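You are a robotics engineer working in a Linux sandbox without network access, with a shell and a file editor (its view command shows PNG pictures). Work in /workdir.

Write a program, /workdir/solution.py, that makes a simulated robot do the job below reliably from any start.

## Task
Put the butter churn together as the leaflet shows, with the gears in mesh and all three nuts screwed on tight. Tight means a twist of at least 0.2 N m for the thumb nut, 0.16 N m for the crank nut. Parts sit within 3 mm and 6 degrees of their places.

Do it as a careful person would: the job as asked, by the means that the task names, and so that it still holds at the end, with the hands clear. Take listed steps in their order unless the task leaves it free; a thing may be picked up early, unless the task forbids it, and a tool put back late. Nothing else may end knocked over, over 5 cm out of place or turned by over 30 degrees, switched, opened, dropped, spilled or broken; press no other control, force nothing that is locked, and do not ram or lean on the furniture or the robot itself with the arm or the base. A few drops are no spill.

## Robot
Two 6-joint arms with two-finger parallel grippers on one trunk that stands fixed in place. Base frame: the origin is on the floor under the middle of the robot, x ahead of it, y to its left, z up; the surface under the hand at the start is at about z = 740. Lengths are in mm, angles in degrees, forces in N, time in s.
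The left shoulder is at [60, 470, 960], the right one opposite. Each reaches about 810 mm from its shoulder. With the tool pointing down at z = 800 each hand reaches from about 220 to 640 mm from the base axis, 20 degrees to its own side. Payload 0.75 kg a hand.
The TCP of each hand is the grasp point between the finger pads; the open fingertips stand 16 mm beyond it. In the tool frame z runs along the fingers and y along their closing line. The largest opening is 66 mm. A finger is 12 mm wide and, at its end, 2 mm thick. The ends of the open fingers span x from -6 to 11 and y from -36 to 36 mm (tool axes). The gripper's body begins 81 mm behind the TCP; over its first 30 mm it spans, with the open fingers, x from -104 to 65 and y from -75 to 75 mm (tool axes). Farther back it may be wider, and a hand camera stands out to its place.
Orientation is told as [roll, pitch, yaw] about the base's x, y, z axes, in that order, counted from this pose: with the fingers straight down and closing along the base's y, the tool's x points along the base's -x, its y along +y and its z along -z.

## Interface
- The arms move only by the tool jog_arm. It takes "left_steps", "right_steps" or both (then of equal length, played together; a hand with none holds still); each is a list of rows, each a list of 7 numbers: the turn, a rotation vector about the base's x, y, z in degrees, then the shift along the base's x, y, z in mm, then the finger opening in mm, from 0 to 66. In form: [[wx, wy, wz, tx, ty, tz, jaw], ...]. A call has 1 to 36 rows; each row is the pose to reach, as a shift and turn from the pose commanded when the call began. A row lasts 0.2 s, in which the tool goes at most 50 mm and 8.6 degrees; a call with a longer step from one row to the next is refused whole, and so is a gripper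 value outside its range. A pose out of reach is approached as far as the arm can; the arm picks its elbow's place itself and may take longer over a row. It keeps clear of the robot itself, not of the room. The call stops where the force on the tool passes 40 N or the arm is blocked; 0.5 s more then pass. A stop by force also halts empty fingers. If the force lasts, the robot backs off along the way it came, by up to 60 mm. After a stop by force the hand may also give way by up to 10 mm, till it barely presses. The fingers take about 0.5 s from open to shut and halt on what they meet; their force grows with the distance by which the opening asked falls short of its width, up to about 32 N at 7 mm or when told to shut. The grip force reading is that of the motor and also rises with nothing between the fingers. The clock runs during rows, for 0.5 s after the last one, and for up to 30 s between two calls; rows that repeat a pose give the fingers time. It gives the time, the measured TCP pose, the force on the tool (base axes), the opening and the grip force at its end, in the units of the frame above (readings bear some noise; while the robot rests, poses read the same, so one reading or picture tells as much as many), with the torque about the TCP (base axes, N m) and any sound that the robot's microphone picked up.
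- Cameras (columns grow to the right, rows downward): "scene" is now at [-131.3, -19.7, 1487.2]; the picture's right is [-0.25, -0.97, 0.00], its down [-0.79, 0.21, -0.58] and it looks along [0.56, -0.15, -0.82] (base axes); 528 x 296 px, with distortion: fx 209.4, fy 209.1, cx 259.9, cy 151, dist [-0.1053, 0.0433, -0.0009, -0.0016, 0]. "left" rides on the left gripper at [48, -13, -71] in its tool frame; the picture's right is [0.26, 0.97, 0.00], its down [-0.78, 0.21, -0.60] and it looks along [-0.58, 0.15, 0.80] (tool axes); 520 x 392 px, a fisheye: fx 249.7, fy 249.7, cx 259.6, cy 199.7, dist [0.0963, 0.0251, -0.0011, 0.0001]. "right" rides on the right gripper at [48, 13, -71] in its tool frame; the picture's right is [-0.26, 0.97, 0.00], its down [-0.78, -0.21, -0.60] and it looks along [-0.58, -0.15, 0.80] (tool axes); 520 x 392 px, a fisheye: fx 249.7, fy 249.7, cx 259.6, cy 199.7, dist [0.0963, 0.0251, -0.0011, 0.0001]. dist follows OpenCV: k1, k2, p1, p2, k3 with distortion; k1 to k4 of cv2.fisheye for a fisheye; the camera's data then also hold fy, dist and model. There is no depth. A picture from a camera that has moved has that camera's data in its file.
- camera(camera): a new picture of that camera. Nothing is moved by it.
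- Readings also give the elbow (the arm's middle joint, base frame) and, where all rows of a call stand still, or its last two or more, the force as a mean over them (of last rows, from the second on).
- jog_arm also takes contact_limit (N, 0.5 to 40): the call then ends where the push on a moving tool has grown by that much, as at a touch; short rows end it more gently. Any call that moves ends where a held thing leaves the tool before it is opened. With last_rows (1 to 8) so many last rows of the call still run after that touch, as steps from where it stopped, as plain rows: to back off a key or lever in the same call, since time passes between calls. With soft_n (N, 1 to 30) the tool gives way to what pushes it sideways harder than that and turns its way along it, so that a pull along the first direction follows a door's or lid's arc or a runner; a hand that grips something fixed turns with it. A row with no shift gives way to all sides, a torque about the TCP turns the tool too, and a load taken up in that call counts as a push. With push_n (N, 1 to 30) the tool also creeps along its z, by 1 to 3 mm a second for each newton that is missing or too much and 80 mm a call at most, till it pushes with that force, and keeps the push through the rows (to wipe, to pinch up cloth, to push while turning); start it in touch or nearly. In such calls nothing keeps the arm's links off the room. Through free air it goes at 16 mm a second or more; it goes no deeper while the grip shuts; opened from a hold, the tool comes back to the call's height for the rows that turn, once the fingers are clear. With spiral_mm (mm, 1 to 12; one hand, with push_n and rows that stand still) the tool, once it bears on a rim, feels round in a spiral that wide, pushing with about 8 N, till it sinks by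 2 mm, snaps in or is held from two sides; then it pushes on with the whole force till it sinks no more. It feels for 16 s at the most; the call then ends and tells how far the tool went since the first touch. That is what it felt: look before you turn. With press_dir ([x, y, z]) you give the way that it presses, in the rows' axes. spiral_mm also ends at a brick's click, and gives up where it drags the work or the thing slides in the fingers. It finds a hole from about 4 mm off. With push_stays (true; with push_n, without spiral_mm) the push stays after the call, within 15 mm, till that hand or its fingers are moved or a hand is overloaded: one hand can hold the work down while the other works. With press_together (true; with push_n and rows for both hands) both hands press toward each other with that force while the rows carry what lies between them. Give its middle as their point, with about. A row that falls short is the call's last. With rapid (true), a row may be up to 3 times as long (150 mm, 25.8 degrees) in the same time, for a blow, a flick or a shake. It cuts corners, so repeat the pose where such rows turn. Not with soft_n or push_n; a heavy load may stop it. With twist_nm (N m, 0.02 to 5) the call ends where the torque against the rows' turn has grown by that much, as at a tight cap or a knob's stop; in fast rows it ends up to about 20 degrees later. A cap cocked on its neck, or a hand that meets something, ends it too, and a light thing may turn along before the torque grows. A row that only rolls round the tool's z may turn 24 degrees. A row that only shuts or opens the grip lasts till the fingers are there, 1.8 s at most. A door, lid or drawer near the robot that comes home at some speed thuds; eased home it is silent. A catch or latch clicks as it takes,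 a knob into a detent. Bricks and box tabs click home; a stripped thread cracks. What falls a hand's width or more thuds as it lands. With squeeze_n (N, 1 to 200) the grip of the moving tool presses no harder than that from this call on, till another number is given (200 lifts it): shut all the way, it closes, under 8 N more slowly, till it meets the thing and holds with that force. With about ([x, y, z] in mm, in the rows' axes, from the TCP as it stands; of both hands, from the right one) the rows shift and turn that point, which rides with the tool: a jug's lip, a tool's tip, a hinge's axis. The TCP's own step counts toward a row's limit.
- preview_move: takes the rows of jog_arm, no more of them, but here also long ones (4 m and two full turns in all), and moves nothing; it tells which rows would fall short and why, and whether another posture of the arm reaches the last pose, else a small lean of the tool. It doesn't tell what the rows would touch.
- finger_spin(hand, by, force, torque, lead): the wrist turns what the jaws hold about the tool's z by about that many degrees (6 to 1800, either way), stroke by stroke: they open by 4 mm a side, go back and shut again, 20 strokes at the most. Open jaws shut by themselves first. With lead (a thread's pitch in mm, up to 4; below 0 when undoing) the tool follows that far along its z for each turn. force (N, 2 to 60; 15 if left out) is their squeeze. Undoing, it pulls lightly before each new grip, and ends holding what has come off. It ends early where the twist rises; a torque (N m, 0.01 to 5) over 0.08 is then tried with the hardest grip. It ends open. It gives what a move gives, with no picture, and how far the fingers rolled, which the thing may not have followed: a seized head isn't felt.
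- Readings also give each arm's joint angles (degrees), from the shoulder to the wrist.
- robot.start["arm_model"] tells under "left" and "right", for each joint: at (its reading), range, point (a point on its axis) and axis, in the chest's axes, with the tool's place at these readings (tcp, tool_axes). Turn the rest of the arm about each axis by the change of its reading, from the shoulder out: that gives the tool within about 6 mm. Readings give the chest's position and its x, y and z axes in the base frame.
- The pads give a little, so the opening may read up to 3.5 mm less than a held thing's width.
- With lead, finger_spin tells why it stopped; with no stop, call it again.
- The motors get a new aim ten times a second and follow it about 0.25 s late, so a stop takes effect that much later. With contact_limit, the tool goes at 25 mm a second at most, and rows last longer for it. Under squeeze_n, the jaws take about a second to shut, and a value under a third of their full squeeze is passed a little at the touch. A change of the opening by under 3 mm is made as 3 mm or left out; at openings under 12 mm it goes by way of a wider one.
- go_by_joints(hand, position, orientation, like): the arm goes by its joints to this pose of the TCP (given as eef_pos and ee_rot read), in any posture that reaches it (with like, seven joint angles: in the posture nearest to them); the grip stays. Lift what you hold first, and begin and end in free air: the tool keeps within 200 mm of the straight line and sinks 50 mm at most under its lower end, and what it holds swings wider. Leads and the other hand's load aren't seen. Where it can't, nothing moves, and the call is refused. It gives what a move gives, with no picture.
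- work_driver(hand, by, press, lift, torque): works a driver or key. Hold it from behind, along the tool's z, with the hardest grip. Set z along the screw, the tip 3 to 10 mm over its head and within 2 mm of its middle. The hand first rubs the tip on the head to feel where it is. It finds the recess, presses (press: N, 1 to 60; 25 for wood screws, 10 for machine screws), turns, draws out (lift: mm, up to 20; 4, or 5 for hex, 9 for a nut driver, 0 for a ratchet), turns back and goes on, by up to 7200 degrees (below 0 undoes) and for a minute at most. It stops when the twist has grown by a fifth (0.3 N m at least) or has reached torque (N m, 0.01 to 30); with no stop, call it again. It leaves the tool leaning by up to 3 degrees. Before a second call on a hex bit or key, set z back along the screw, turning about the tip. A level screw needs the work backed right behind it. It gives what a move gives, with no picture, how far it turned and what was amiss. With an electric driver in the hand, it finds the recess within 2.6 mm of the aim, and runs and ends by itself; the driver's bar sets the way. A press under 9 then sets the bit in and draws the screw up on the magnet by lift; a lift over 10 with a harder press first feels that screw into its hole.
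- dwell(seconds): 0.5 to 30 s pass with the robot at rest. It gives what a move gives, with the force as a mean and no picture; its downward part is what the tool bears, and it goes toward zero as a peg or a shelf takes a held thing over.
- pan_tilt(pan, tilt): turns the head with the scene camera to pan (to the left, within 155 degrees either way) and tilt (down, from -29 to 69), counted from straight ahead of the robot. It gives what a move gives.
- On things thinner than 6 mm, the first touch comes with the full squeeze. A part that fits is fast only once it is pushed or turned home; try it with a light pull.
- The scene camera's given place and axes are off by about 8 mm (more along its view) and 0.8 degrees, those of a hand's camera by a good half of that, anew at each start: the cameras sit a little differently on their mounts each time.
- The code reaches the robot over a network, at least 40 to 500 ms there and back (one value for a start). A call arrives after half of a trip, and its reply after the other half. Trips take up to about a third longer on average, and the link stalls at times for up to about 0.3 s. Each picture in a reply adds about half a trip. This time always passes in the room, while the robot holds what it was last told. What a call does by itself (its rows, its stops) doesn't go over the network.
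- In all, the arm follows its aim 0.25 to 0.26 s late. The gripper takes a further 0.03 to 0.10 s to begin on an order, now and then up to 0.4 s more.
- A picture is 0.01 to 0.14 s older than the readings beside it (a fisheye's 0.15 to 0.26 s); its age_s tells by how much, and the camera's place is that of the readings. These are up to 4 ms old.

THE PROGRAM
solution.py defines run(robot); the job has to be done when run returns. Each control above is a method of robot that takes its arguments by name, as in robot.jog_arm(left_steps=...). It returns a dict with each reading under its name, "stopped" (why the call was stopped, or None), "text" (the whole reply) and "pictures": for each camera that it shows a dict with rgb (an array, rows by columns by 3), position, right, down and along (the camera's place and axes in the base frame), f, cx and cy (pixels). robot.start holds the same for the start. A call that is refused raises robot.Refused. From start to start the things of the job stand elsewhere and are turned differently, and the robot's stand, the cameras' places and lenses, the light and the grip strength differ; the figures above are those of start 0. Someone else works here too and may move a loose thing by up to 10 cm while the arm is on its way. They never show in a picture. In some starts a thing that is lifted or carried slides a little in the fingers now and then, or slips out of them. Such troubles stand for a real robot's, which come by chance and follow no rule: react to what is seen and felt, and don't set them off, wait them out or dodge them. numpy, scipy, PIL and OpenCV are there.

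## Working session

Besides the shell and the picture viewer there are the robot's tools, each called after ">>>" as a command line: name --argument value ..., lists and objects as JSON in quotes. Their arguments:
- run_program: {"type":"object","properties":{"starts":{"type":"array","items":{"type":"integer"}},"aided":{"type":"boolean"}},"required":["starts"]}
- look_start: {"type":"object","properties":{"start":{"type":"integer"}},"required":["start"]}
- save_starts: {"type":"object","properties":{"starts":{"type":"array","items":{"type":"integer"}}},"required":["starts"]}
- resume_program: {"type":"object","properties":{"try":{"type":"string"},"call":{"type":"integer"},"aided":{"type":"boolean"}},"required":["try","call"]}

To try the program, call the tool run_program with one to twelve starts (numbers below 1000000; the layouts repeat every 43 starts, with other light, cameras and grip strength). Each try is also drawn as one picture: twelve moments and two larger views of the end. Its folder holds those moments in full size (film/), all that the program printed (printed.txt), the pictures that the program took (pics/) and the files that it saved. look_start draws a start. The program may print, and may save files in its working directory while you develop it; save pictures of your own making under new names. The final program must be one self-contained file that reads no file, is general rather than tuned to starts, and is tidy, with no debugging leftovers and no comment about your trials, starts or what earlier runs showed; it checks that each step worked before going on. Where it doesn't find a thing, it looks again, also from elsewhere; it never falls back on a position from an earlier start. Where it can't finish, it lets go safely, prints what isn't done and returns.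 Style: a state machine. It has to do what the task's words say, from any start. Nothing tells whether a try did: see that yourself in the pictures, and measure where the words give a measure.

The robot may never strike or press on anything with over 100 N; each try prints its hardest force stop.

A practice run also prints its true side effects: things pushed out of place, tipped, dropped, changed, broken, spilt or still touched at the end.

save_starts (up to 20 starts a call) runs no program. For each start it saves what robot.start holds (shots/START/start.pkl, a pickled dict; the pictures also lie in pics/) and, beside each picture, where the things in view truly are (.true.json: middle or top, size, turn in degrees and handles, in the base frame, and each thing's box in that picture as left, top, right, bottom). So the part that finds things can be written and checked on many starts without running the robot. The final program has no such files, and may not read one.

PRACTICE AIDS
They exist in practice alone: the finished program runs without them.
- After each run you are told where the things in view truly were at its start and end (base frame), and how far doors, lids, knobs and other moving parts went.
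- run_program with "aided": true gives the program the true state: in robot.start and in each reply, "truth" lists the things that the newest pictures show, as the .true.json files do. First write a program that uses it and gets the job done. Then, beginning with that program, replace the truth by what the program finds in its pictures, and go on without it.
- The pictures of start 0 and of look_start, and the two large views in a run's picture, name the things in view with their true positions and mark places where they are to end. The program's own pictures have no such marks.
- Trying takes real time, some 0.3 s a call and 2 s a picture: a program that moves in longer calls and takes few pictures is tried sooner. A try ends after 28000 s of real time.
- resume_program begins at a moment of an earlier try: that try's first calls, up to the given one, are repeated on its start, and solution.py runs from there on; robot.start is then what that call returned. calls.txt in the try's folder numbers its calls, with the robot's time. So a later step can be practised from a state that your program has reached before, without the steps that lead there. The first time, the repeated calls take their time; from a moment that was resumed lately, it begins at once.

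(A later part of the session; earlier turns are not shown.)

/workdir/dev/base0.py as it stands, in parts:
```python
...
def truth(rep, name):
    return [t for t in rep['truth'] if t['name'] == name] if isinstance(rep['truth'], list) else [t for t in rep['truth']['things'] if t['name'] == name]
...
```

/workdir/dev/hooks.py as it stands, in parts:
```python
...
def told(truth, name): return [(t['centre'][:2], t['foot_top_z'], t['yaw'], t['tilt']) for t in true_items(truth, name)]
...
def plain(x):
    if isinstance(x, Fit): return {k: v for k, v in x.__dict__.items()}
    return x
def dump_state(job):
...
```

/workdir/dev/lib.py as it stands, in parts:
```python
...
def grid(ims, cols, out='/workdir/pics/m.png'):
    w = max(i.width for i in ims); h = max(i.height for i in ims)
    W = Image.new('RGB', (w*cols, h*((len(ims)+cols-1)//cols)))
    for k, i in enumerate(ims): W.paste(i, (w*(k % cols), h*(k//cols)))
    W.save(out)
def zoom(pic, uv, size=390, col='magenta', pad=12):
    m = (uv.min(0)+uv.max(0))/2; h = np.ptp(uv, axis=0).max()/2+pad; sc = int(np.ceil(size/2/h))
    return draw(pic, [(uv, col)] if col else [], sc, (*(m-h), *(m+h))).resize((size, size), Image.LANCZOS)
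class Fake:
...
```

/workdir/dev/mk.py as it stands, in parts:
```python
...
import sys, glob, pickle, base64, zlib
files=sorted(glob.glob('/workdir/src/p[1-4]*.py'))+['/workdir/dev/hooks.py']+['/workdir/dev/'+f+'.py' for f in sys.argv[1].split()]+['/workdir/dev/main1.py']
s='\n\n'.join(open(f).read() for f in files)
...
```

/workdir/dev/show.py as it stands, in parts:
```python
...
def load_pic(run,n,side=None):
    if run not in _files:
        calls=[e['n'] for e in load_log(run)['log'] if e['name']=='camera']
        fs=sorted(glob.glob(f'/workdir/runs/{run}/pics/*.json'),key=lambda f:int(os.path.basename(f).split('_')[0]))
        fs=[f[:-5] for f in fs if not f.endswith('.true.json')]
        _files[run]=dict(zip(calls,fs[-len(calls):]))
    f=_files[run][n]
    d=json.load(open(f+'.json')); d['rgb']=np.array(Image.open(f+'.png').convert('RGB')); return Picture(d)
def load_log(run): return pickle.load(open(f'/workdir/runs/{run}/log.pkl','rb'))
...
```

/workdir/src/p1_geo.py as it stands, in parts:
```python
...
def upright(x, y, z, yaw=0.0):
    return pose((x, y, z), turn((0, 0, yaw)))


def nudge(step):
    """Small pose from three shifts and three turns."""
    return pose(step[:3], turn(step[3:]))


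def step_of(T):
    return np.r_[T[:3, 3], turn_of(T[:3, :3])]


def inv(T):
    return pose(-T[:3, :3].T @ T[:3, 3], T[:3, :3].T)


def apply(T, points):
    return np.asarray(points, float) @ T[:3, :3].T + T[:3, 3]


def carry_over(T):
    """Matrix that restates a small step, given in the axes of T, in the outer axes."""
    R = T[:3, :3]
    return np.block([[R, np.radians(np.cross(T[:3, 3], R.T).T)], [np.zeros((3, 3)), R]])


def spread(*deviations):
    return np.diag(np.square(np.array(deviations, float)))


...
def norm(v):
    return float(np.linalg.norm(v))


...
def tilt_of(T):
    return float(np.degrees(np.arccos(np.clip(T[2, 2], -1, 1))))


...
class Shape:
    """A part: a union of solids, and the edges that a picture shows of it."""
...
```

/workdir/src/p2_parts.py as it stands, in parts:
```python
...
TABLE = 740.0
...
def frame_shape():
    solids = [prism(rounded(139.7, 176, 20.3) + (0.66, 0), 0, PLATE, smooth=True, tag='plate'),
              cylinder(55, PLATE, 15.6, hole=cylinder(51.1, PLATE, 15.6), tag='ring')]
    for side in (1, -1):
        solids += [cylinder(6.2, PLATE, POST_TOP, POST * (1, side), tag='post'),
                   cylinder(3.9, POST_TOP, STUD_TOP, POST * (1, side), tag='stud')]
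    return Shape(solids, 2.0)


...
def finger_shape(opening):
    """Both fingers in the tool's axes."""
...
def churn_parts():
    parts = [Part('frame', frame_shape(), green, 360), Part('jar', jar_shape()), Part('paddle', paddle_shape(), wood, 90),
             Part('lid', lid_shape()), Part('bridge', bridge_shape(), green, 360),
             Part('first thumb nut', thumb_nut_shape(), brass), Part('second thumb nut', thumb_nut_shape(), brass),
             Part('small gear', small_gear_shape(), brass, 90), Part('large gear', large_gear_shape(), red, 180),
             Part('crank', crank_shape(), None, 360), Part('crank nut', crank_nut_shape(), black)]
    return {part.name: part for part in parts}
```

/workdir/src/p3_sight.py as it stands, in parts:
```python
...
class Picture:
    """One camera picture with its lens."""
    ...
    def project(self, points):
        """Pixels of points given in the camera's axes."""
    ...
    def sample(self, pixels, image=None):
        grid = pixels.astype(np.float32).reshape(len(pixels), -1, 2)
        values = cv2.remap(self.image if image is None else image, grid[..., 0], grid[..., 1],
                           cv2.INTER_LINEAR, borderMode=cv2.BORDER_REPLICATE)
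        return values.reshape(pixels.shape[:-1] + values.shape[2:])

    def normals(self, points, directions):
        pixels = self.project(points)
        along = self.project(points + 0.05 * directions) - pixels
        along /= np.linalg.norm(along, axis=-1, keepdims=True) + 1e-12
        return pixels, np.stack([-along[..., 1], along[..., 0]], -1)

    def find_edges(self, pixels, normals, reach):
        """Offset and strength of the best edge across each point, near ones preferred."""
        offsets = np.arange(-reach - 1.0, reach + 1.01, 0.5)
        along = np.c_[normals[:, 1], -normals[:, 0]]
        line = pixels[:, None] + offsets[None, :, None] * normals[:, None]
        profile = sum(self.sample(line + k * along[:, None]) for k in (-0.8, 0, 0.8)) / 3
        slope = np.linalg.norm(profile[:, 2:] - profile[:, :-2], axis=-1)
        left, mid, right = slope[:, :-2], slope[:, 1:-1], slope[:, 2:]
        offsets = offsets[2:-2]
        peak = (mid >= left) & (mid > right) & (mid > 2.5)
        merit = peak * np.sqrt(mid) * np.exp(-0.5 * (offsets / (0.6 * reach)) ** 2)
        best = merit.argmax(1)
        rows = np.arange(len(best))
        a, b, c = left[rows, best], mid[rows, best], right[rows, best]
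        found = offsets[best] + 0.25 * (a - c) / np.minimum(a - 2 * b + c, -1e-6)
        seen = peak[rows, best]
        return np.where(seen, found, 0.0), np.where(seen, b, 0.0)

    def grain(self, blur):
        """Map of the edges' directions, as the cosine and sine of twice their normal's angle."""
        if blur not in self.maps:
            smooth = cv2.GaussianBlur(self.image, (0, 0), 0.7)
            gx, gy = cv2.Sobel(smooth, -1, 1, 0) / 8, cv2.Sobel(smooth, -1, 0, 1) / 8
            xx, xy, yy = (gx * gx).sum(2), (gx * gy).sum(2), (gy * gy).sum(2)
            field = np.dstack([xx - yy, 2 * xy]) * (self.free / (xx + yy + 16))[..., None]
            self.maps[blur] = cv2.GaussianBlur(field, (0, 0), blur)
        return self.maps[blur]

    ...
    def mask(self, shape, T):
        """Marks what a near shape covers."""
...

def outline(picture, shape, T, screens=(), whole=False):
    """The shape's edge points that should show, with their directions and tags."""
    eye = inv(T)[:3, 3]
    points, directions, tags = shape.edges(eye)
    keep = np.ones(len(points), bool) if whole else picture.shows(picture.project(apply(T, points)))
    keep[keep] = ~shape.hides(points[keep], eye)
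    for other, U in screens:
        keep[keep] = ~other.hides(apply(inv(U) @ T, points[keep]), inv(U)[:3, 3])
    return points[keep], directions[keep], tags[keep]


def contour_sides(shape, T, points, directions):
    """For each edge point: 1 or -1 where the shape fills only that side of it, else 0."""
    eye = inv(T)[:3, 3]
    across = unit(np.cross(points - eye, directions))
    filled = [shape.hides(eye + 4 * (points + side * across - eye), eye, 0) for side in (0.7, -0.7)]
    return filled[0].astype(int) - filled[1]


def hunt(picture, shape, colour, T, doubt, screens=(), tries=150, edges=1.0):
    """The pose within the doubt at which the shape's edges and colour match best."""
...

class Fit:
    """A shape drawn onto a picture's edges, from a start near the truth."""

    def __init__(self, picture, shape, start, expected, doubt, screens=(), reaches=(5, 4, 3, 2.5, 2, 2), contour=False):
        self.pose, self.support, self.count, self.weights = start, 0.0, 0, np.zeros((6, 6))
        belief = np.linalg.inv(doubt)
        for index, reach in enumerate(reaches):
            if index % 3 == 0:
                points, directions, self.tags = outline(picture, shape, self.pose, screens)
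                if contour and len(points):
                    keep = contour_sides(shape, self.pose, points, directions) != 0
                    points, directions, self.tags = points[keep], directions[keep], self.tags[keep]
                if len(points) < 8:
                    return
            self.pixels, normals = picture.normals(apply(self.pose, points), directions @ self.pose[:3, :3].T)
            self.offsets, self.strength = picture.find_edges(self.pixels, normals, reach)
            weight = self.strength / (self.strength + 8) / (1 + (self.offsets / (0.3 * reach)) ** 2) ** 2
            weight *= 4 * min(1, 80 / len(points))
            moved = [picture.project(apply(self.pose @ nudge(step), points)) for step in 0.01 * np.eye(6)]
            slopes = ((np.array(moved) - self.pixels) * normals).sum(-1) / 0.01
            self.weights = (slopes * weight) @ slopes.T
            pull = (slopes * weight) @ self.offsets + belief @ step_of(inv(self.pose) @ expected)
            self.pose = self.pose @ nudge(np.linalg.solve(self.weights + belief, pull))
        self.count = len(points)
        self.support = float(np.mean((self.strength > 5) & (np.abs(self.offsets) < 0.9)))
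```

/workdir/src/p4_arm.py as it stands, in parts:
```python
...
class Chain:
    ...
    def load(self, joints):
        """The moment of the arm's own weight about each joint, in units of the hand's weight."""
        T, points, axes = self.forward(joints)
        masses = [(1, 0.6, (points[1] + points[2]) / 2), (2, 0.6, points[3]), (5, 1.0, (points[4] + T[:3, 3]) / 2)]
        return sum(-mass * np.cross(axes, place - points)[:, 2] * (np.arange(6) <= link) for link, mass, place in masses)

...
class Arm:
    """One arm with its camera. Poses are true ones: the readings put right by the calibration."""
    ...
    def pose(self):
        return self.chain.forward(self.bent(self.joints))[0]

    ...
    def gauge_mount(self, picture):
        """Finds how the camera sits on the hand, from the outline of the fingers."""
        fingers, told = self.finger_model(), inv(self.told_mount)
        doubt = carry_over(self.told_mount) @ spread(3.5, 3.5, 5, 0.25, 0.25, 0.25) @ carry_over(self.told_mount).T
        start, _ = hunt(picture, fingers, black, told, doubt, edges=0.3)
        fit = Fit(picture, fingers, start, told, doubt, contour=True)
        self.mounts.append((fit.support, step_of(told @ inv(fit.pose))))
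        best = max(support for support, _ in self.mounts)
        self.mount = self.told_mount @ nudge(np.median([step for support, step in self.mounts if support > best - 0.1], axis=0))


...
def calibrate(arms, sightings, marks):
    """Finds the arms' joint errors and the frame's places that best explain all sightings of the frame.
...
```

View /workdir/pics/m.png

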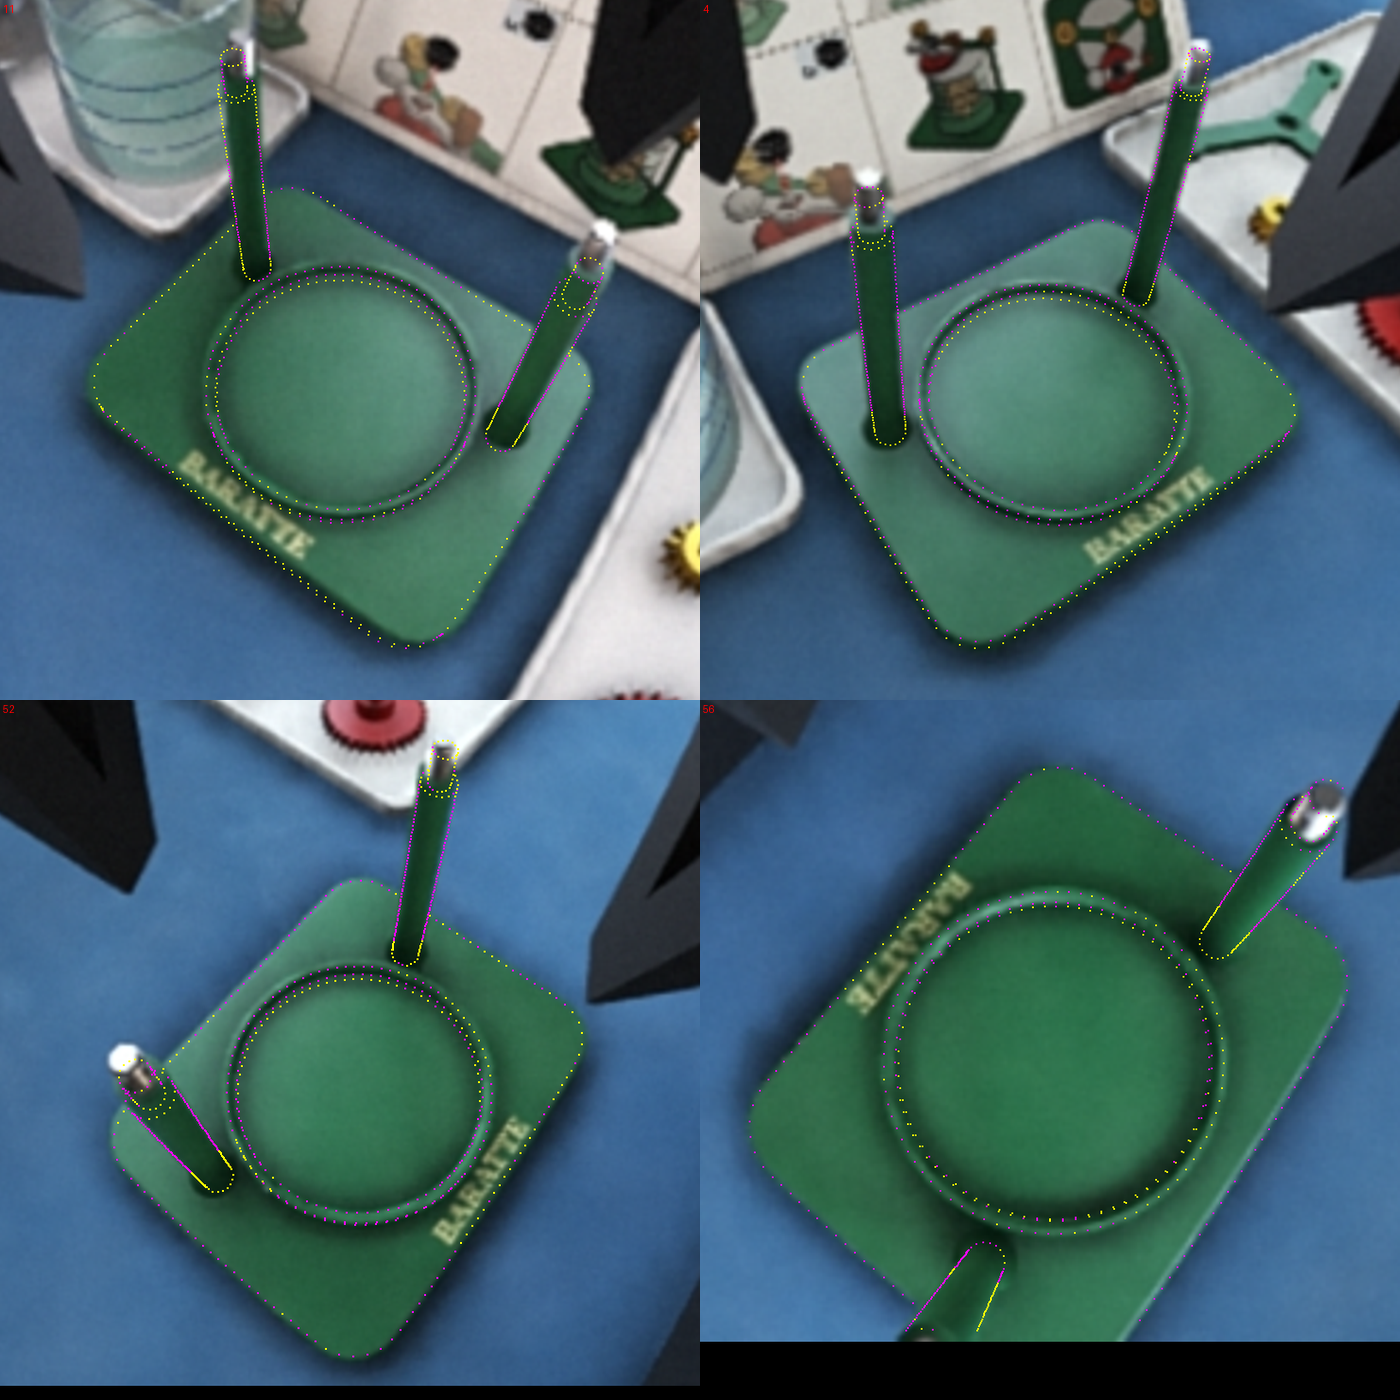

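```bash
cd /workdir/dev; python3 - <<'E'
import ba,pickle,numpy as np
d=pickle.load(open('ba3.pkl','rb'))
data=[x for x in d if not isinstance(x,dict)][0]
N={'churn frame':'frame','churn bridge':'bridge','large gear':'large gear','small gear':'small gear','thumb nut':'first thumb nut','crank nut':'crank nut','crank':'crank','churn lid':'lid','churn jar':'jar','churn paddle':'paddle'}
out=[]
for r,(O,V) in enumerate(data):
    objs=[(N[o[0]],o[2]@ba.pose((-0.66,0,0)) if o[0]=='churn frame' else o[2]) for o in O]
    for p in V:
        out.append(dict(run=r,hand=p.hand,rgb=p.rgb,f=p.focal[0],fy=p.focal[1],cx=p.centre[0],cy=p.centre[1],dist=p.dist,model='fisheye',position=p.told[:3,3],right=p.told[:3,0],down=p.told[:3,1],along=p.told[:3,2],cam=p.cam,sd=p.sd,tool=p.tool,opening=p.state[p.hand+'_opening'],objs=objs))
pickle.dump(out,open('bench0.pkl','wb')); print(len(out))
E
cat > bench_prep.py <<'E'
from lib import *
B=pickle.load(open('bench0.pkl','rb')); arms={}
for b in B:
    k=(b['run'],b['hand'])
    if k not in arms: arms[k]=Arm(Fake(pickle.load(open(f'/workdir/shots/{(0,6)[k[0]]}/start.pkl','rb'))),k[1])
    a=arms[k]; a.opening=b['opening']
    if len(a.mounts)<8 and b['opening']>60: a.gauge_mount(Picture(b))
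for b in B: b['mount']=arms[b['run'],b['hand']].mount
for k,a in arms.items(): print(k,[ (round(s,2),x[:3]) for s,x in a.mounts][:8])
pickle.dump(B,open('bench0.pkl','wb'))
E
python3 bench_prep.py
python3 - <<'E'
s=open('/workdir/src/p3_sight.py').read()
a=s.index('class Fit:')
s=s[:a]+'''class Fit:
    """A shape drawn onto a picture's edges: the best of several tries round a start that is near the truth."""

    def __init__(self, picture, shape, start, expected, doubt, screens=(), tries=8, contour=False):
        self.picture, self.expected, self.belief = picture, expected, np.linalg.inv(doubt)
        self.pose, self.support, self.count, self.weights = start, 0.0, 0, np.zeros((6, 6))
        random = np.random.default_rng(0)
        for final in (False, True):
            self.points, self.directions, self.tags = outline(picture, shape, self.pose, screens)
            if contour and len(self.points):
                self.keep(contour_sides(shape, self.pose, self.points, self.directions) != 0)
            if len(self.points) < 12:
                return
            if not final:
                self.keep(random.permutation(len(self.points))[:350])
                self.pose, best = self.draw(start, (5, 4, 3, 2.5, 2))
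                for _ in range(tries):
                    soft = np.linalg.cholesky(np.linalg.inv(self.weights / 400 + self.belief))
                    found, merit = self.draw(self.pose @ nudge(soft @ random.standard_normal(6)), (4, 3, 3, 2.5, 2))
                    if merit > best:
                        self.pose, best = found, merit
        self.pose, self.merit = self.draw(self.pose, (2.5, 2, 2, 2))
        self.count = len(self.points)
        self.matched = (self.strength > 5) & (np.abs(self.offsets) < 0.9)
        self.support = float(self.matched.mean())

    def keep(self, chosen):
        self.points, self.directions, self.tags = self.points[chosen], self.directions[chosen], self.tags[chosen]

    def draw(self, T, reaches):
        picture, share = self.picture, min(1, 80 / len(self.points))
        for reach in reaches:
            self.pixels, normals = picture.normals(apply(T, self.points), self.directions @ T[:3, :3].T)
            self.offsets, self.strength = picture.find_edges(self.pixels, normals, reach)
            clear = share * self.strength / (self.strength + 8)
            weight = 4 * clear / (1 + (self.offsets / (0.35 * reach)) ** 2) ** 2
            moved = picture.project(np.array([apply(T @ step, self.points) for step in PROBES]))
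            slopes = ((moved - self.pixels) * normals).sum(-1) / PROBE
            self.weights, astray = (slopes * weight) @ slopes.T, step_of(inv(T) @ self.expected)
            T = T @ nudge(np.linalg.solve(self.weights + self.belief, (slopes * weight) @ self.offsets + self.belief @ astray))
        return T, float(clear @ np.exp(-self.offsets ** 2) - 0.15 * astray @ self.belief @ astray)
'''
s=s.replace('''def outline(picture''','''PROBE = 0.01
PROBES = [nudge(step) for step in PROBE * np.eye(6)]


def outline(picture''')
open('/workdir/src/p3_sight.py','w').write(s)
s=open('/workdir/src/p2_parts.py').read()
s=s.replace("return Shape(solids, 2.0)","return Shape(solids, 2.0, faint=('ring foot', 'ring hole foot', 'post foot'))")
open('/workdir/src/p2_parts.py','w').write(s)
s=open('/workdir/src/p4_arm.py').read()
s=s.replace("doubt, contour=True)","doubt, tries=3, contour=True)")
open('/workdir/src/p4_arm.py','w').write(s)
s=open('/workdir/dev/hooks.py').read()
s=s.replace("for k, v in x.__dict__.items()}\n","for k, v in x.__dict__.items() if k not in ('picture', 'points', 'directions')}\n")
open('/workdir/dev/hooks.py','w').write(s)
E
cat > bench.py <<'E'
from lib import *
import time
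from multiprocessing import Pool
cv2.setNumThreads(1)
B=pickle.load(open('bench0.pkl','rb')); PARTS=churn_parts()
KEY={'frame':(22,64,148),'bridge':(22,64,0),'paddle':(0,0,141),'crank':(46,0,0)}
def one(i):
    b=B[i]; p=Picture(b); p.mask(finger_shape(b['opening']),inv(b['mount'])); rng=np.random.default_rng(i); out=[]
    if b['sd'][:3].max()>0.6: return out
    for name,T in b['objs']:
        if name=='jar' or (names and name not in names): continue
        part=PARTS[name]; C=inv(b['cam'])@T; d=norm(C[:3,3])
        n=len(outline(p,part.shape,C)[0]); nw=len(outline(p,part.shape,C,whole=True)[0])
        if d>(380 if name=='frame' else 230) or n<0.7*nw: continue
        lev=carry_over(inv(C)); cam=spread(*[wide*2]*3,*[wide]*3)
        doubt=spread(3,3,.3,.2,.2,3)+lev@cam@lev.T
        E=C@nudge(rng.multivariate_normal(np.zeros(6),doubt)); t=time.time()
        S,m=hunt(p,part.shape,part.colour,E,doubt); t1=time.time(); f=Fit(p,part.shape,S,E,doubt,tries=tries); t2=time.time()
        g=Fit(p,part.shape,C,C,doubt,tries=0)
        k=KEY.get(name,(0,0,0)); e=apply(inv(C)@f.pose,k)-k
        out.append((name,i,norm(e[:2]),abs(e[2]),tilt_of(inv(C)@f.pose),f.support,g.support,t1-t,t2-t1,norm((apply(inv(C)@g.pose,k)-k)[:2])))
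    return out
wide=float(sys.argv[1]); tries=int(sys.argv[2]); names=sys.argv[3].split(',') if len(sys.argv)>3 else None
R=sum(Pool(2).map(one,range(len(B))),[])
for name in sorted({r[0] for r in R}):
    A=np.array([r[1:] for r in R if r[0]==name]); q=lambda c:np.percentile(A[:,c],[50,90,100])
    print(f'{name:16s}',len(A),'xy',q(1),'z',q(2),'tilt',q(3),'sup',np.percentile(A[:,4],[0,10,50]),'t',A[:,6:8].mean(0),'truestart',q(8),'worst',int(A[A[:,1].argmax(),0]))
E
export OMP_NUM_THREADS=1 OPENBLAS_NUM_THREADS=1; time python3 bench.py 0.4 8;  python3 bench.py 4 0 frame; python3 bench.py 4 8 frame
```

```text
96
(0, 'right') [(0.97, array([ 2.15,  3.49, -2.38])), (0.97, array([ 2.15,  3.52, -2.45])), (0.98, array([ 2.13,  3.48, -2.44])), (0.98, array([ 2.09,  3.5 , -2.42])), (0.97, array([ 2.12,  3.47, -2.44])), (0.96, array([ 2.18,  3.46, -2.4 ])), (0.87, array([ 2.31,  3.5 , -2.56])), (0.97, array([ 2.11,  3.43, -2.15]))]
(0, 'left') [(0.97, array([ 2.58, -1.6 , -1.31])), (0.98, array([ 2.59, -1.56, -1.49])), (0.85, array([ 2.61, -1.55, -1.47])), (0.84, array([ 2.69, -1.49, -1.57])), (0.84, array([ 2.71, -1.45, -1.64])), (0.93, array([ 2.75, -1.5 , -1.62])), (0.91, array([ 2.63, -1.55, -1.39])), (0.92, array([ 2.62, -1.54, -1.49]))]
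(1, 'right') [(0.78, array([ 1.65, -5.23,  2.5 ])), (0.78, array([ 1.71, -5.2 ,  2.34])), (0.98, array([ 4.78, -3.32, -3.92])), (0.98, array([ 4.86, -3.37, -3.76])), (0.81, array([ 1.8 , -5.09,  2.37])), (0.94, array([ 4.88, -3.31, -4.27])), (0.97, array([ 4.85, -3.27, -4.33])), (0.97, array([ 4.82, -3.42, -4.03]))]
(1, 'left') [(0.96, array([-3.32, -0.67, -3.67])), (0.97, array([-3.33, -0.68, -3.65])), (0.93, array([-3.27, -0.65, -3.8 ])), (0.93, array([-3.18, -0.6 , -3.74])), (0.63, array([-3.9 , -1.46, -1.33])), (0.82, array([-3.21, -0.4 , -3.93])), (0.83, array([-3.26, -0.73, -3.62])), (0.96, array([-3.23, -0.62, -3.63]))]
bridge           10 xy [0.29 0.43 0.7 ] z [0.28 0.9  1.43] tilt [0.3 0.5 0.7] sup [0.85 0.85 0.88] t [0.17 0.1 ] truestart [0.27 0.38 0.6 ] worst 18
crank            12 xy [0.23 0.61 2.51] z [0.54 1.11 2.06] tilt [0.35 0.62 0.65] sup [0.46 0.51 0.63] t [0.12 0.1 ] truestart [0.19 0.46 0.49] worst 59
crank nut        27 xy [0.32 0.91 1.98] z [0.43 0.83 1.42] tilt [0.45 0.7  0.86] sup [0.45 0.79 0.86] t [0.11 0.07] truestart [0.17 0.83 1.72] worst 62
first thumb nut  23 xy [0.4  1.28 1.89] z [0.65 1.49 1.74] tilt [0.52 0.96 1.09] sup [0.67 0.74 0.92] t [0.13 0.07] truestart [0.31 1.06 1.35] worst 7
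frame            13 xy [0.29 0.55 0.81] z [0.26 0.7  1.34] tilt [0.14 0.41 0.45] sup [0.71 0.73 0.76] t [0.15 0.1 ] truestart [0.3  0.39 0.43] worst 80
large gear       15 xy [0.15 0.49 0.7 ] z [0.39 1.16 1.7 ] tilt [0.26 0.47 0.52] sup [0.69 0.73 0.79] t [0.2  0.13] truestart [0.06 0.15 0.71] worst 62
lid              7 xy [0.07 0.41 0.62] z [0.23 0.82 1.25] tilt [0.2  0.5  0.54] sup [0.69 0.73 0.81] t [0.13 0.08] truestart [0.06 0.22 0.4 ] worst 46
paddle           1 xy [0.17 0.17 0.17] z [0.62 0.62 0.62] tilt [0.41 0.41 0.41] sup [0.77 0.77 0.77] t [0.17 0.1 ] truestart [0.31 0.31 0.31] worst 41
small gear       21 xy [0.36 1.66 3.64] z [0.65 1.48 1.84] tilt [0.56 0.83 1.  ] sup [0.76 0.79 0.82] t [0.15 0.1 ] truestart [0.21 0.96 1.87] worst 13
frame            13 xy [0.33 0.67 0.94] z [0.28 0.62 2.97] tilt [0.17 0.38 0.94] sup [0.71 0.73 0.76] t [0.23 0.03] truestart [0.24 0.39 0.5 ] worst 31
frame            13 xy [0.33 0.67 0.94] z [0.28 0.62 2.97] tilt [0.17 0.38 0.94] sup [0.71 0.73 0.76] t [0.23 0.1 ] truestart [0.24 0.39 0.5 ] worst 31
real	0m20.763s
user	0m39.937s
sys	0m0.472s
```

```bash
cd /workdir/dev; cat > t_cal.py <<'E'
from show import *
run=sys.argv[1]; L=load_log(run); st=pickle.load(open(f'/workdir/shots/{run.split("start")[1]}/start.pkl','rb'))
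arms={h:Arm(Fake(st),h) for h in ('left','right')}; part=churn_parts()['frame']
for h,a in arms.items(): a.mount=L['shots'][[i for i,s in enumerate(L['shots']) if s['side']==h][-1]]['mount']
S=[];ims=[]
for s in L['shots']:
    if not s['fits']: continue
    name,T,f0=s['fits'][0]; p=load_pic(run,s['n']); p.mask(finger_shape(s['opening']),inv(s['mount']))
    lev=carry_over(inv(T)); doubt=spread(20,20,.3,.2,.2,5)+lev@spread(10,10,10,4,4,4)@lev.T
    res=[]
    for tries in (0,8):
        H,m=hunt(p,part.shape,part.colour,T,doubt); f=Fit(p,part.shape,H,T,doubt,tries=tries); res.append(f)
    print(s['n'],[(round(f.merit,1),round(f.support,2)) for f in res],step_of(inv(f0['pose'])@f.pose),step_of(inv(res[0].pose)@f.pose))
    S.append((arms[s['side']],s['joints'],f,int(s['n']>40)))
    if s['n'] in (4,11,52): ims.append(zoom(p,f.pixels,520))
A=list(arms.values())
for k in (6,len(S)):
    m=calibrate(A,S[:k],[[523,-60,0],[325,-50,0]]); print(m,[a.errors for a in A],[round(s[2].misfit) for s in S[:k]])
for a,j,f,mk in S:
    a.joints=j; print(a.side,step_of(inv(upright(*m[mk][:2],TABLE,m[mk][2]))@a.pose@a.mount@f.pose))
grid(ims,3)
E
rm -f ../pics/m*.png; python3 t_cal.py 007_start0
```

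```text
4 [(40.3, 0.71), (40.3, 0.71)] [ 1.25 -1.11 -3.12 -1.13 -1.09  0.  ] [0. 0. 0. 0. 0. 0.]
6 [(46.3, 0.73), (46.3, 0.73)] [-0.8   0.46  1.15  0.28  0.49  0.09] [0. 0. 0. 0. 0. 0.]
8 [(39.9, 0.68), (39.9, 0.68)] [ 0.27 -0.33 -0.52 -0.18 -0.14 -0.03] [0. 0. 0. 0. 0. 0.]
11 [(39.7, 0.68), (39.7, 0.68)] [ 0.3  -0.59  1.8  -0.35  2.23  1.92] [0. 0. 0. 0. 0. 0.]
13 [(44.2, 0.77), (44.2, 0.77)] [-0.85 -0.63  0.97 -0.52  1.08  0.39] [0. 0. 0. 0. 0. 0.]
15 [(43.1, 0.81), (43.1, 0.81)] [-0.45 -0.4   0.52 -0.31  0.4   0.02] [0. 0. 0. 0. 0. 0.]
18 [(42.7, 0.72), (42.7, 0.72)] [-0.39  0.35  0.59  0.45  0.52  0.03] [0. 0. 0. 0. 0. 0.]
23 [(42.2, 0.73), (42.2, 0.73)] [-0.47 -0.47  0.79 -0.58  0.82  0.09] [0. 0. 0. 0. 0. 0.]
52 [(45.5, 0.78), (45.5, 0.78)] [-0.4   0.36  3.04  0.26  0.97 -0.58] [0. 0. 0. 0. 0. 0.]
54 [(50.8, 0.86), (50.8, 0.86)] [-0.09  0.01  0.2   0.03  0.08  0.03] [0. 0. 0. 0. 0. 0.]
56 [(37.0, 0.69), (37.0, 0.69)] [ 0.09 -0.14  0.41  0.07 -0.05 -0.02] [0. 0. 0. 0. 0. 0.]
58 [(49.0, 0.82), (49.0, 0.82)] [ 0.   -0.03  0.03  0.04  0.06 -0.02] [0. 0. 0. 0. 0. 0.]
61 [(43.3, 0.79), (43.3, 0.79)] [-0.11 -0.04 -0.01 -0.03  0.09 -0.01] [0. 0. 0. 0. 0. 0.]
63 [(49.5, 0.84), (49.5, 0.84)] [-0.05 -0.02  0.   -0.01  0.04  0.01] [0. 0. 0. 0. 0. 0.]
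65 [(31.2, 0.63), (31.2, 0.63)] [-0.78  0.44 -2.95  1.57 -0.64 -1.68] [0. 0. 0. 0. 0. 0.]
67 [(47.5, 0.81), (47.5, 0.81)] [-0.11 -0.12  0.19 -0.16  0.2   0.07] [0. 0. 0. 0. 0. 0.]
[[512.78 -50.4    1.25]
 [325.   -50.     0.  ]] [array([ 0.69, -1.65,  1.04, -2.34,  3.65,  3.79, -0.72,  0.03]), array([ 2.88, -0.55,  0.45, -3.92, -0.57, -5.58, -0.68, -0.2 ])] [65, 12, 16, 21, 5, 5]
[[524.04 -53.8    0.71]
 [323.21 -45.65   1.59]] [array([-0.16, -0.23, -0.19, -1.71,  2.49,  1.89,  0.23, -0.01]), array([ 1.89,  0.38, -0.56, -3.88, -0.78, -6.05, -1.09, -0.47])] [135, 2, 50, 39, 4, 2, 5, 1, 5, 3, 6, 5, 1, 6, 252, 7]
left [ 0.71 -1.89 -7.04 -2.   -2.19 -0.02]
left [ 0.86 -0.31  0.16 -0.2  -0.13 -0.13]
left [ 2.3  -3.09 -3.84 -1.06 -1.12 -0.57]
right [ 0.7  -1.51 -3.92  0.17 -1.27  0.12]
right [ 0.88  0.75 -1.11  0.14 -0.02  0.37]
right [ 0.28  1.1  -0.22  0.33 -0.17  0.12]
left [-0.56 -1.02  1.09 -0.34 -0.03  0.05]
right [-0.25  0.83  0.23  0.16 -0.08  0.09]
left [-0.2   1.96  0.29  0.18 -0.05  0.16]
left [-0.7   1.32 -0.02  0.22  0.17  0.12]
left [-0.12  0.48  1.98  0.26 -0.07 -0.17]
left [ 1.45 -0.92 -0.15 -0.26 -0.2   0.11]
right [ 0.19 -0.59  0.29  0.04  0.    0.1 ]
right [-0.92 -0.79  0.67 -0.03  0.3   0.25]
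right [ 0.1   0.68 -0.87  2.29 -0.9  -1.51]
right [ 0.7   1.19  0.07 -0.05  0.23  0.32]
```

View /workdir/pics/m.png

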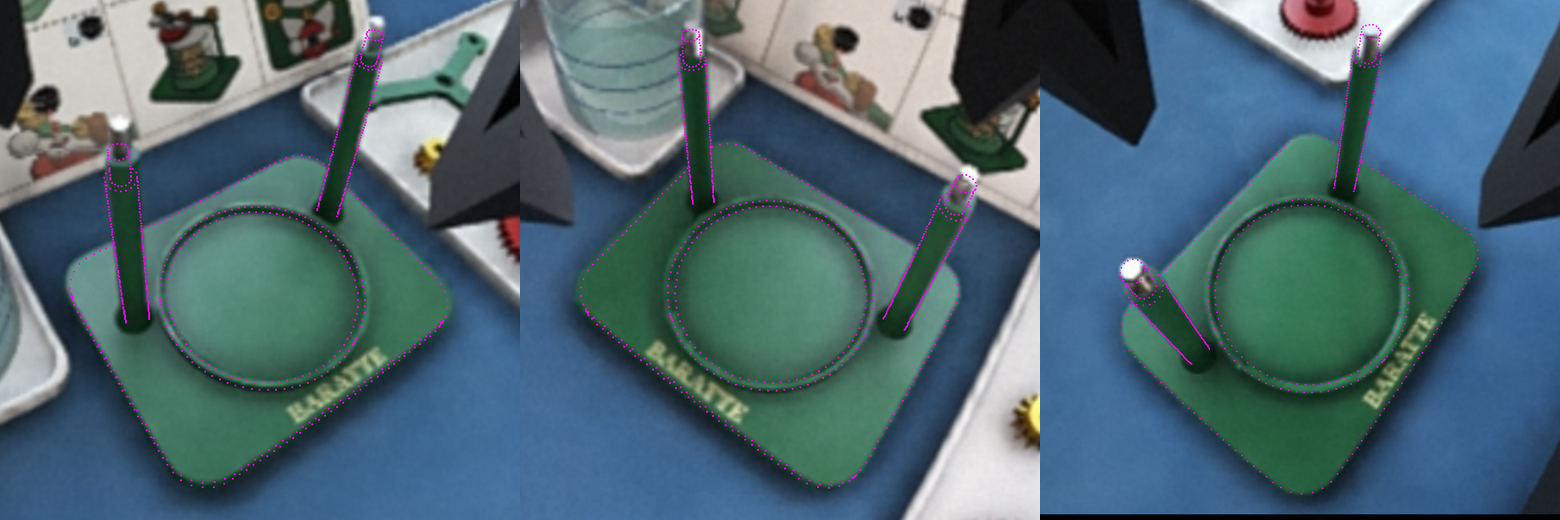

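```bash
cd /workdir/dev; cat > t_dbg.py <<'E'
from show import *
run='007_start0'; L=load_log(run); part=churn_parts()['frame']
for s in L['shots']:
    if s['n'] not in (4,8,65): continue
    name,T,f0=s['fits'][0]; p=load_pic(run,s['n']); p.mask(finger_shape(s['opening']),inv(s['mount']))
    lev=carry_over(inv(T)); doubt=spread(20,20,.3,.2,.2,5)+lev@spread(10,10,10,4,4,4)@lev.T
    H,m=hunt(p,part.shape,part.colour,T,doubt); f=Fit(p,part.shape,H,T,doubt,tries=0); P0=f.pose; W=f.weights
    val,vec=np.linalg.eigh(np.linalg.inv(W+f.belief)); print(s['n'],m,np.sqrt(val),vec[:,-1],f.merit)
    for k in (-30,-20,-10,10,20,30):
        T1=P0@nudge(k*np.sqrt(val[-1])*vec[:,-1]); o=[]
        for it in range(4):
            T1,m=f.draw(T1,(4,3,2) if it==0 else (2,2,2)); o.append(round(m,1))
        print(k,o,step_of(inv(P0)@T1))
    rng=np.random.default_rng(0)
    for sc in (25,100,400):
        soft=np.linalg.cholesky(np.linalg.inv(W/sc+f.belief)); print(sc,[round(f.draw(P0@nudge(soft@rng.standard_normal(6)),(4,3,3,2.5,2))[1],1) for _ in range(10)])
E
python3 t_dbg.py
```

```text
4 1.2004921645961544 [0.08 0.18 0.24 0.27 0.32 0.87] [-0.36  0.28  0.88  0.09  0.07  0.1 ] 40.25160595807419
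-30 [24.1, 32.3, 36.1, 37.1] [ 2.55 -0.89 -4.93 -0.01 -0.77 -0.67]
-20 [32.4, 36.6, 37.6, 39.6] [ 1.45 -0.55 -2.42  0.15 -0.06 -0.53]
-10 [37.9, 39.1, 40.8, 42.3] [ 0.5  -0.07  0.12  0.57  0.74 -0.64]
10 [41.7, 43.5, 44.3, 44.5] [-2.07  1.61  5.42  1.66  1.88 -0.05]
20 [35.3, 37.9, 40.3, 44.5] [-3.32  2.52  8.08  2.21  2.54  0.09]
30 [31.7, 35.0, 36.7, 37.6] [-8.46  5.59 15.87  2.62  2.84  2.01]
25 [42.5, 37.9, 35.5, 43.1, 38.5, 43.0, 42.5, 41.7, 39.0, 42.7]
100 [38.9, 24.3, 35.4, 32.9, 33.7, 35.1, 32.2, 34.7, 32.6, 38.0]
400 [26.5, 28.2, 27.7, 29.4, 22.6, 23.8, 20.8, 24.5, 19.0, 20.9]
8 1.1443404521901612 [0.06 0.13 0.19 0.23 0.27 0.7 ] [-0.39  0.48  0.73  0.22  0.16  0.05] 39.91864703987335
-30 [25.4, 27.6, 28.5, 29.8] [ 4.77 -4.82 -9.07 -1.72 -1.56 -0.84]
-20 [29.7, 33.0, 34.8, 35.3] [ 3.47 -3.32 -4.61 -0.67 -0.52 -1.02]
-10 [36.0, 39.0, 40.0, 40.3] [ 0.16 -0.25 -0.03 -0.    0.07 -0.07]
10 [43.3, 44.0, 44.2, 44.1] [-2.99  2.4   5.04  1.03  1.25  0.47]
20 [36.7, 40.6, 42.4, 43.3] [-3.51  2.96  6.02  1.41  1.59  0.45]
30 [27.2, 28.1, 29.3, 29.4] [-6.1   7.9  12.5   3.29  1.95  0.95]
25 [40.9, 37.2, 36.9, 39.9, 39.2, 40.6, 40.8, 40.4, 39.8, 42.7]
100 [32.5, 28.2, 32.7, 25.9, 38.7, 34.0, 33.7, 35.4, 37.6, 34.7]
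400 [23.7, 29.6, 22.6, 28.9, 25.6, 22.0, 24.4, 20.9, 19.7, 19.4]
65 1.0692531782565915 [0.07 0.12 0.14 0.23 0.27 0.62] [-0.09  0.23 -0.96  0.09  0.04  0.  ] 31.223844371502572
-30 [23.7, 23.9, 24.5, 25.1] [ 0.28 -3.09 15.41 -1.29 -0.2   0.02]
-20 [24.6, 26.5, 27.6, 28.9] [-0.   -3.32  8.05 -1.36  0.02 -0.19]
-10 [27.1, 27.9, 29.5, 30.4] [ 1.04 -0.43  3.28  0.02 -0.36  0.41]
10 [28.2, 28.7, 28.9, 29.0] [-0.73  0.61 -2.27  0.29  0.34 -0.28]
20 [23.2, 27.6, 29.5, 29.8] [-0.67  3.65 -6.41  1.2   0.35 -0.07]
30 [20.4, 22.0, 23.6, 23.8] [  0.06   3.57 -14.4    0.98  -0.13   0.  ]
25 [28.6, 32.4, 28.7, 28.0, 32.4, 29.0, 26.9, 34.3, 32.1, 28.6]
100 [31.0, 27.5, 27.0, 31.4, 18.7, 33.9, 28.9, 26.5, 25.5, 24.9]
400 [19.9, 16.8, 23.3, 18.3, 19.9, 20.5, 19.9, 15.0, 18.0, 19.3]
```

```bash
cd /workdir/dev; python3 - <<'E'
s=open('/workdir/src/p3_sight.py').read()
a=s.index('    def find_edges'); b=s.index('    def grain')
s=s[:a]+'''    def edge_table(self, pixels, normals, reach):
        """For each half pixel across each point: the offset and strength of the likeliest edge near there."""
        offsets = np.arange(-reach - 1.0, reach + 1.01, 0.5, dtype=np.float32)
        along = np.c_[normals[:, 1], -normals[:, 0]]
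        line = pixels[:, None] + offsets[None, :, None] * normals[:, None]
        before, middle, after = (self.sample(line + k * along[:, None]) for k in (-0.8, 0, 0.8))
        profile = (before + middle + after) / 3
        slope = np.linalg.norm(profile[:, 2:] - profile[:, :-2], axis=-1)
        askew = np.linalg.norm(after - before, axis=-1)[:, 2:-2] / 1.6
        left, top, right = slope[:, :-2], slope[:, 1:-1], slope[:, 2:]
        offsets = offsets[2:-2]
        strength = ((top >= left) & (top > right) & (top > 2.5)) * top ** 3 / (top ** 2 + 2 * askew ** 2 + 1e-6)
        exact = offsets + 0.25 * np.clip((left - right) / np.minimum(left - 2 * top + right, -1e-6), -1, 1)
        nearness = 1 / (1 + (offsets[:, None] - offsets) ** 2)
        best = ((strength / (strength + 8))[:, None, :] * nearness).argmax(2)
        return np.take_along_axis(exact, best, 1), np.take_along_axis(strength, best, 1)

'''+s[b:]
a=s.index('class Fit:')
s=s[:a]+'''class Fit:
    """A shape drawn onto a picture's edges, from a start that is near the truth."""

    def __init__(self, picture, shape, start, expected, doubt, screens=(), contour=False):
        self.picture, self.expected, self.belief = picture, expected, np.linalg.inv(doubt)
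        self.pose, self.support, self.count, self.merit, self.weights = start, 0.0, 0, 0.0, np.zeros((6, 6))
        self.random = np.random.default_rng(0)
        for limit, stages in ((300, ((12, 3.0), (8, 1.5))), (900, ((3, 0), (3, 0)))):
            self.points, self.directions, self.tags = outline(picture, shape, self.pose, screens)
            if contour and len(self.points):
                self.keep(contour_sides(shape, self.pose, self.points, self.directions) != 0)
            if len(self.points) < 12:
                return
            self.keep(self.random.permutation(len(self.points))[:limit])
            for reach, scatter in stages:
                self.draw(reach, scatter)
        self.count = len(self.points)
        self.matched = (self.strength > 5) & (np.abs(self.offsets) < 0.9)
        self.support = float(self.matched.mean())

    def keep(self, chosen):
        self.points, self.directions, self.tags = self.points[chosen], self.directions[chosen], self.tags[chosen]

    def draw(self, reach, scatter):
        """Lets many poses, scattered by so many pixels, sink onto the edges, and takes the best."""
        T, count = self.pose, len(self.points)
        self.pixels, normals = self.picture.normals(apply(T, self.points), self.directions @ T[:3, :3].T)
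        moved = self.picture.project(np.array([apply(T @ step, self.points) for step in PROBES]))
        slopes = ((moved - self.pixels) * normals).sum(-1) / PROBE
        squares = (slopes[:, None] * slopes).reshape(36, count).T
        places, strengths = self.picture.edge_table(self.pixels, normals, reach)
        astray, share = step_of(inv(T) @ self.expected), min(1, 80 / count)
        soft = np.linalg.cholesky(np.linalg.inv(6 * slopes @ slopes.T / count + self.belief * scatter ** 2 + 1e-9 * np.eye(6)))
        steps = np.zeros((1, 6))
        for width in (scatter, scatter / 2) if scatter else (0,):
            if width:
                steps = np.vstack([steps, np.resize(steps, (60, 6)) + width * self.random.standard_normal((60, 6)) @ soft.T])
            for kernel in np.geomspace(max(width * 0.7, 1), 0.8, 9):
                shifts = steps @ slopes
                cells = np.arange(count), np.clip(np.round(2 * (shifts + reach)).astype(int), 0, places.shape[1] - 1)
                offsets, strength = places[cells] - shifts, strengths[cells]
                clear = share * strength / (strength + 8)
                merits = (clear * np.exp(-offsets ** 2)).sum(1) - 0.15 * ((astray - steps) @ self.belief * (astray - steps)).sum(1)
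                weight = 4 * clear / (1 + (offsets / kernel) ** 2) ** 2
                weights = (weight @ squares).reshape(-1, 6, 6)
                pull = (weight * offsets) @ slopes.T + (astray - steps) @ self.belief
                steps = steps + 1.5 * np.linalg.solve(weights + self.belief, pull[..., None])[..., 0]
            order = np.argsort(-merits)
            steps = steps[order[:5]]
        self.pose, self.merit, self.weights = T @ nudge(steps[0]), float(merits[order[0]]), weights[order[0]]
        self.offsets, self.strength = offsets[order[0]], strength[order[0]]
'''
open('/workdir/src/p3_sight.py','w').write(s)
s=open('/workdir/src/p4_arm.py').read().replace("doubt, tries=3, contour=True)","doubt, contour=True)"); open('/workdir/src/p4_arm.py','w').write(s)
s=open('bench.py').read().replace(",tries=tries","").replace(",tries=0",""); open('bench.py','w').write(s)
s=open('t_cal.py').read().replace(",tries=tries","").replace("for tries in (0,8)","for tries in (0,)").replace(",step_of(inv(res[0].pose)@f.pose)",""); open('t_cal.py','w').write(s)
s=open('hooks.py').read().replace("'directions')}","'directions', 'random')}"); open('hooks.py','w').write(s)
E
export OMP_NUM_THREADS=1 OPENBLAS_NUM_THREADS=1; python3 t_cal.py 007_start0; python3 bench.py 0.4 8;  python3 bench.py 4 0 frame
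```

```text
4 [(44.6, 0.75)] [-1.6   1.17  3.92  1.01  1.38 -0.09]
6 [(45.3, 0.71)] [-1.18  0.8   1.74  0.49  0.7   0.11]
8 [(43.3, 0.73)] [-2.77  2.12  4.55  0.86  1.11  0.44]
11 [(42.2, 0.74)] [-1.1  -0.52  5.92 -0.41  3.5   1.94]
13 [(42.9, 0.75)] [-1.05 -0.72  1.27 -0.58  1.15  0.32]
15 [(42.1, 0.78)] [-0.71 -0.62  1.08 -0.44  0.54 -0.01]
18 [(42.8, 0.73)] [-0.67  0.85  1.38  0.83  0.81  0.03]
23 [(41.0, 0.73)] [-0.44 -0.45  0.81 -0.6   0.87  0.09]
52 [(44.1, 0.76)] [-0.41  0.36  3.02  0.27  0.99 -0.57]
54 [(50.1, 0.85)] [-0.1  -0.    0.18  0.03  0.08  0.03]
56 [(35.8, 0.68)] [ 0.1  -0.31  0.63  0.17 -0.08 -0.04]
58 [(49.8, 0.82)] [-0.17  0.4   0.74  0.48  0.34 -0.11]
61 [(42.1, 0.79)] [-0.11 -0.04  0.09 -0.01  0.14  0.  ]
63 [(48.9, 0.84)] [-0.05 -0.02  0.03 -0.01  0.05 -0.  ]
65 [(37.0, 0.68)] [ 0.09  0.08  0.    0.04 -0.05  0.03]
67 [(46.3, 0.8)] [-0.1  -0.1   0.17 -0.15  0.2   0.08]
[[521.75 -57.19   0.66]
 [325.   -50.     0.  ]] [array([ 0.28, -0.07, -0.17, -2.05,  2.15,  2.47, -0.39,  0.01]), array([ 1.82, -0.24,  0.49, -3.93, -1.16, -6.  , -0.29, -0.11])] [1, 1, 1, 2, 2, 1]
[[523.53 -54.53   0.65]
 [323.42 -46.6    1.62]] [array([-0.11, -0.22,  0.04, -1.75,  2.04,  1.92,  0.06,  0.37]), array([ 1.9 ,  0.28, -0.24, -3.99, -1.  , -5.89, -0.66, -0.27])] [1, 2, 1, 5, 3, 1, 4, 2, 5, 4, 5, 2, 1, 2, 26, 4]
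left [-0.89 -0.18 -0.86  0.02  0.12 -0.08]
left [ 0.95 -0.08  0.14 -0.12 -0.04 -0.12]
left [-0.06 -0.52  0.47 -0.13 -0.02 -0.08]
right [-0.27 -1.59 -0.85  0.06 -0.04  0.07]
right [ 0.55  0.79 -0.82  0.14  0.01  0.32]
right [-0.04  0.84 -0.03  0.21 -0.06  0.07]
left [-0.3  -0.43  1.24 -0.08  0.11  0.07]
right [-0.51  0.98 -0.24  0.15 -0.03  0.09]
left [ 0.16  1.39 -0.9   0.02 -0.16  0.13]
left [-0.5   0.87 -1.19  0.05  0.05  0.07]
left [ 0.2  -0.2   1.03  0.2  -0.22 -0.24]
left [ 1.11 -0.2  -0.36  0.04 -0.02 -0.04]
right [ 0.23 -0.53 -0.31  0.01 -0.03 -0.04]
right [-0.98 -0.72  0.04 -0.07  0.23  0.09]
right [ 0.88  0.39  1.36  0.71 -0.41  0.05]
right [0.37 1.42 0.08 0.03 0.15 0.22]
bridge           10 xy [0.28 0.42 0.71] z [0.28 0.91 1.43] tilt [0.29 0.49 0.7 ] sup [0.82 0.84 0.87] t [0.18 0.06] truestart [0.27 0.41 0.61] worst 18
crank            12 xy [0.22 0.53 0.66] z [0.48 1.   1.13] tilt [0.32 0.65 0.69] sup [0.45 0.48 0.59] t [0.12 0.05] truestart [0.2  0.41 0.53] worst 60
crank nut        27 xy [0.23 1.04 1.98] z [0.35 0.87 1.43] tilt [0.51 0.7  0.84] sup [0.46 0.75 0.84] t [0.11 0.04] truestart [0.19 0.84 1.72] worst 62
first thumb nut  23 xy [0.42 1.14 1.78] z [0.61 1.33 1.8 ] tilt [0.5  0.94 1.12] sup [0.66 0.74 0.91] t [0.13 0.03] truestart [0.4  1.01 1.31] worst 7
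frame            13 xy [0.3  0.55 0.75] z [0.2  0.71 1.34] tilt [0.12 0.41 0.44] sup [0.69 0.71 0.74] t [0.15 0.06] truestart [0.31 0.4  0.43] worst 80
large gear       15 xy [0.15 0.48 0.7 ] z [0.39 1.15 1.78] tilt [0.25 0.46 0.52] sup [0.63 0.7  0.75] t [0.2  0.09] truestart [0.06 0.16 0.72] worst 62
lid              7 xy [0.1  0.42 0.62] z [0.21 0.81 1.23] tilt [0.22 0.51 0.53] sup [0.69 0.72 0.8 ] t [0.14 0.05] truestart [0.08 0.22 0.38] worst 46
paddle           1 xy [0.17 0.17 0.17] z [0.64 0.64 0.64] tilt [0.4 0.4 0.4] sup [0.73 0.73 0.73] t [0.17 0.06] truestart [0.32 0.32 0.32] worst 41
small gear       21 xy [0.38 1.66 3.74] z [0.63 1.49 1.89] tilt [0.56 0.82 1.01] sup [0.67 0.71 0.75] t [0.15 0.06] truestart [0.23 0.99 1.99] worst 13
frame            13 xy [0.3  0.43 0.52] z [0.32 0.83 1.95] tilt [0.15 0.31 0.63] sup [0.7  0.71 0.74] t [0.22 0.05] truestart [0.23 0.46 0.49] worst 92
```

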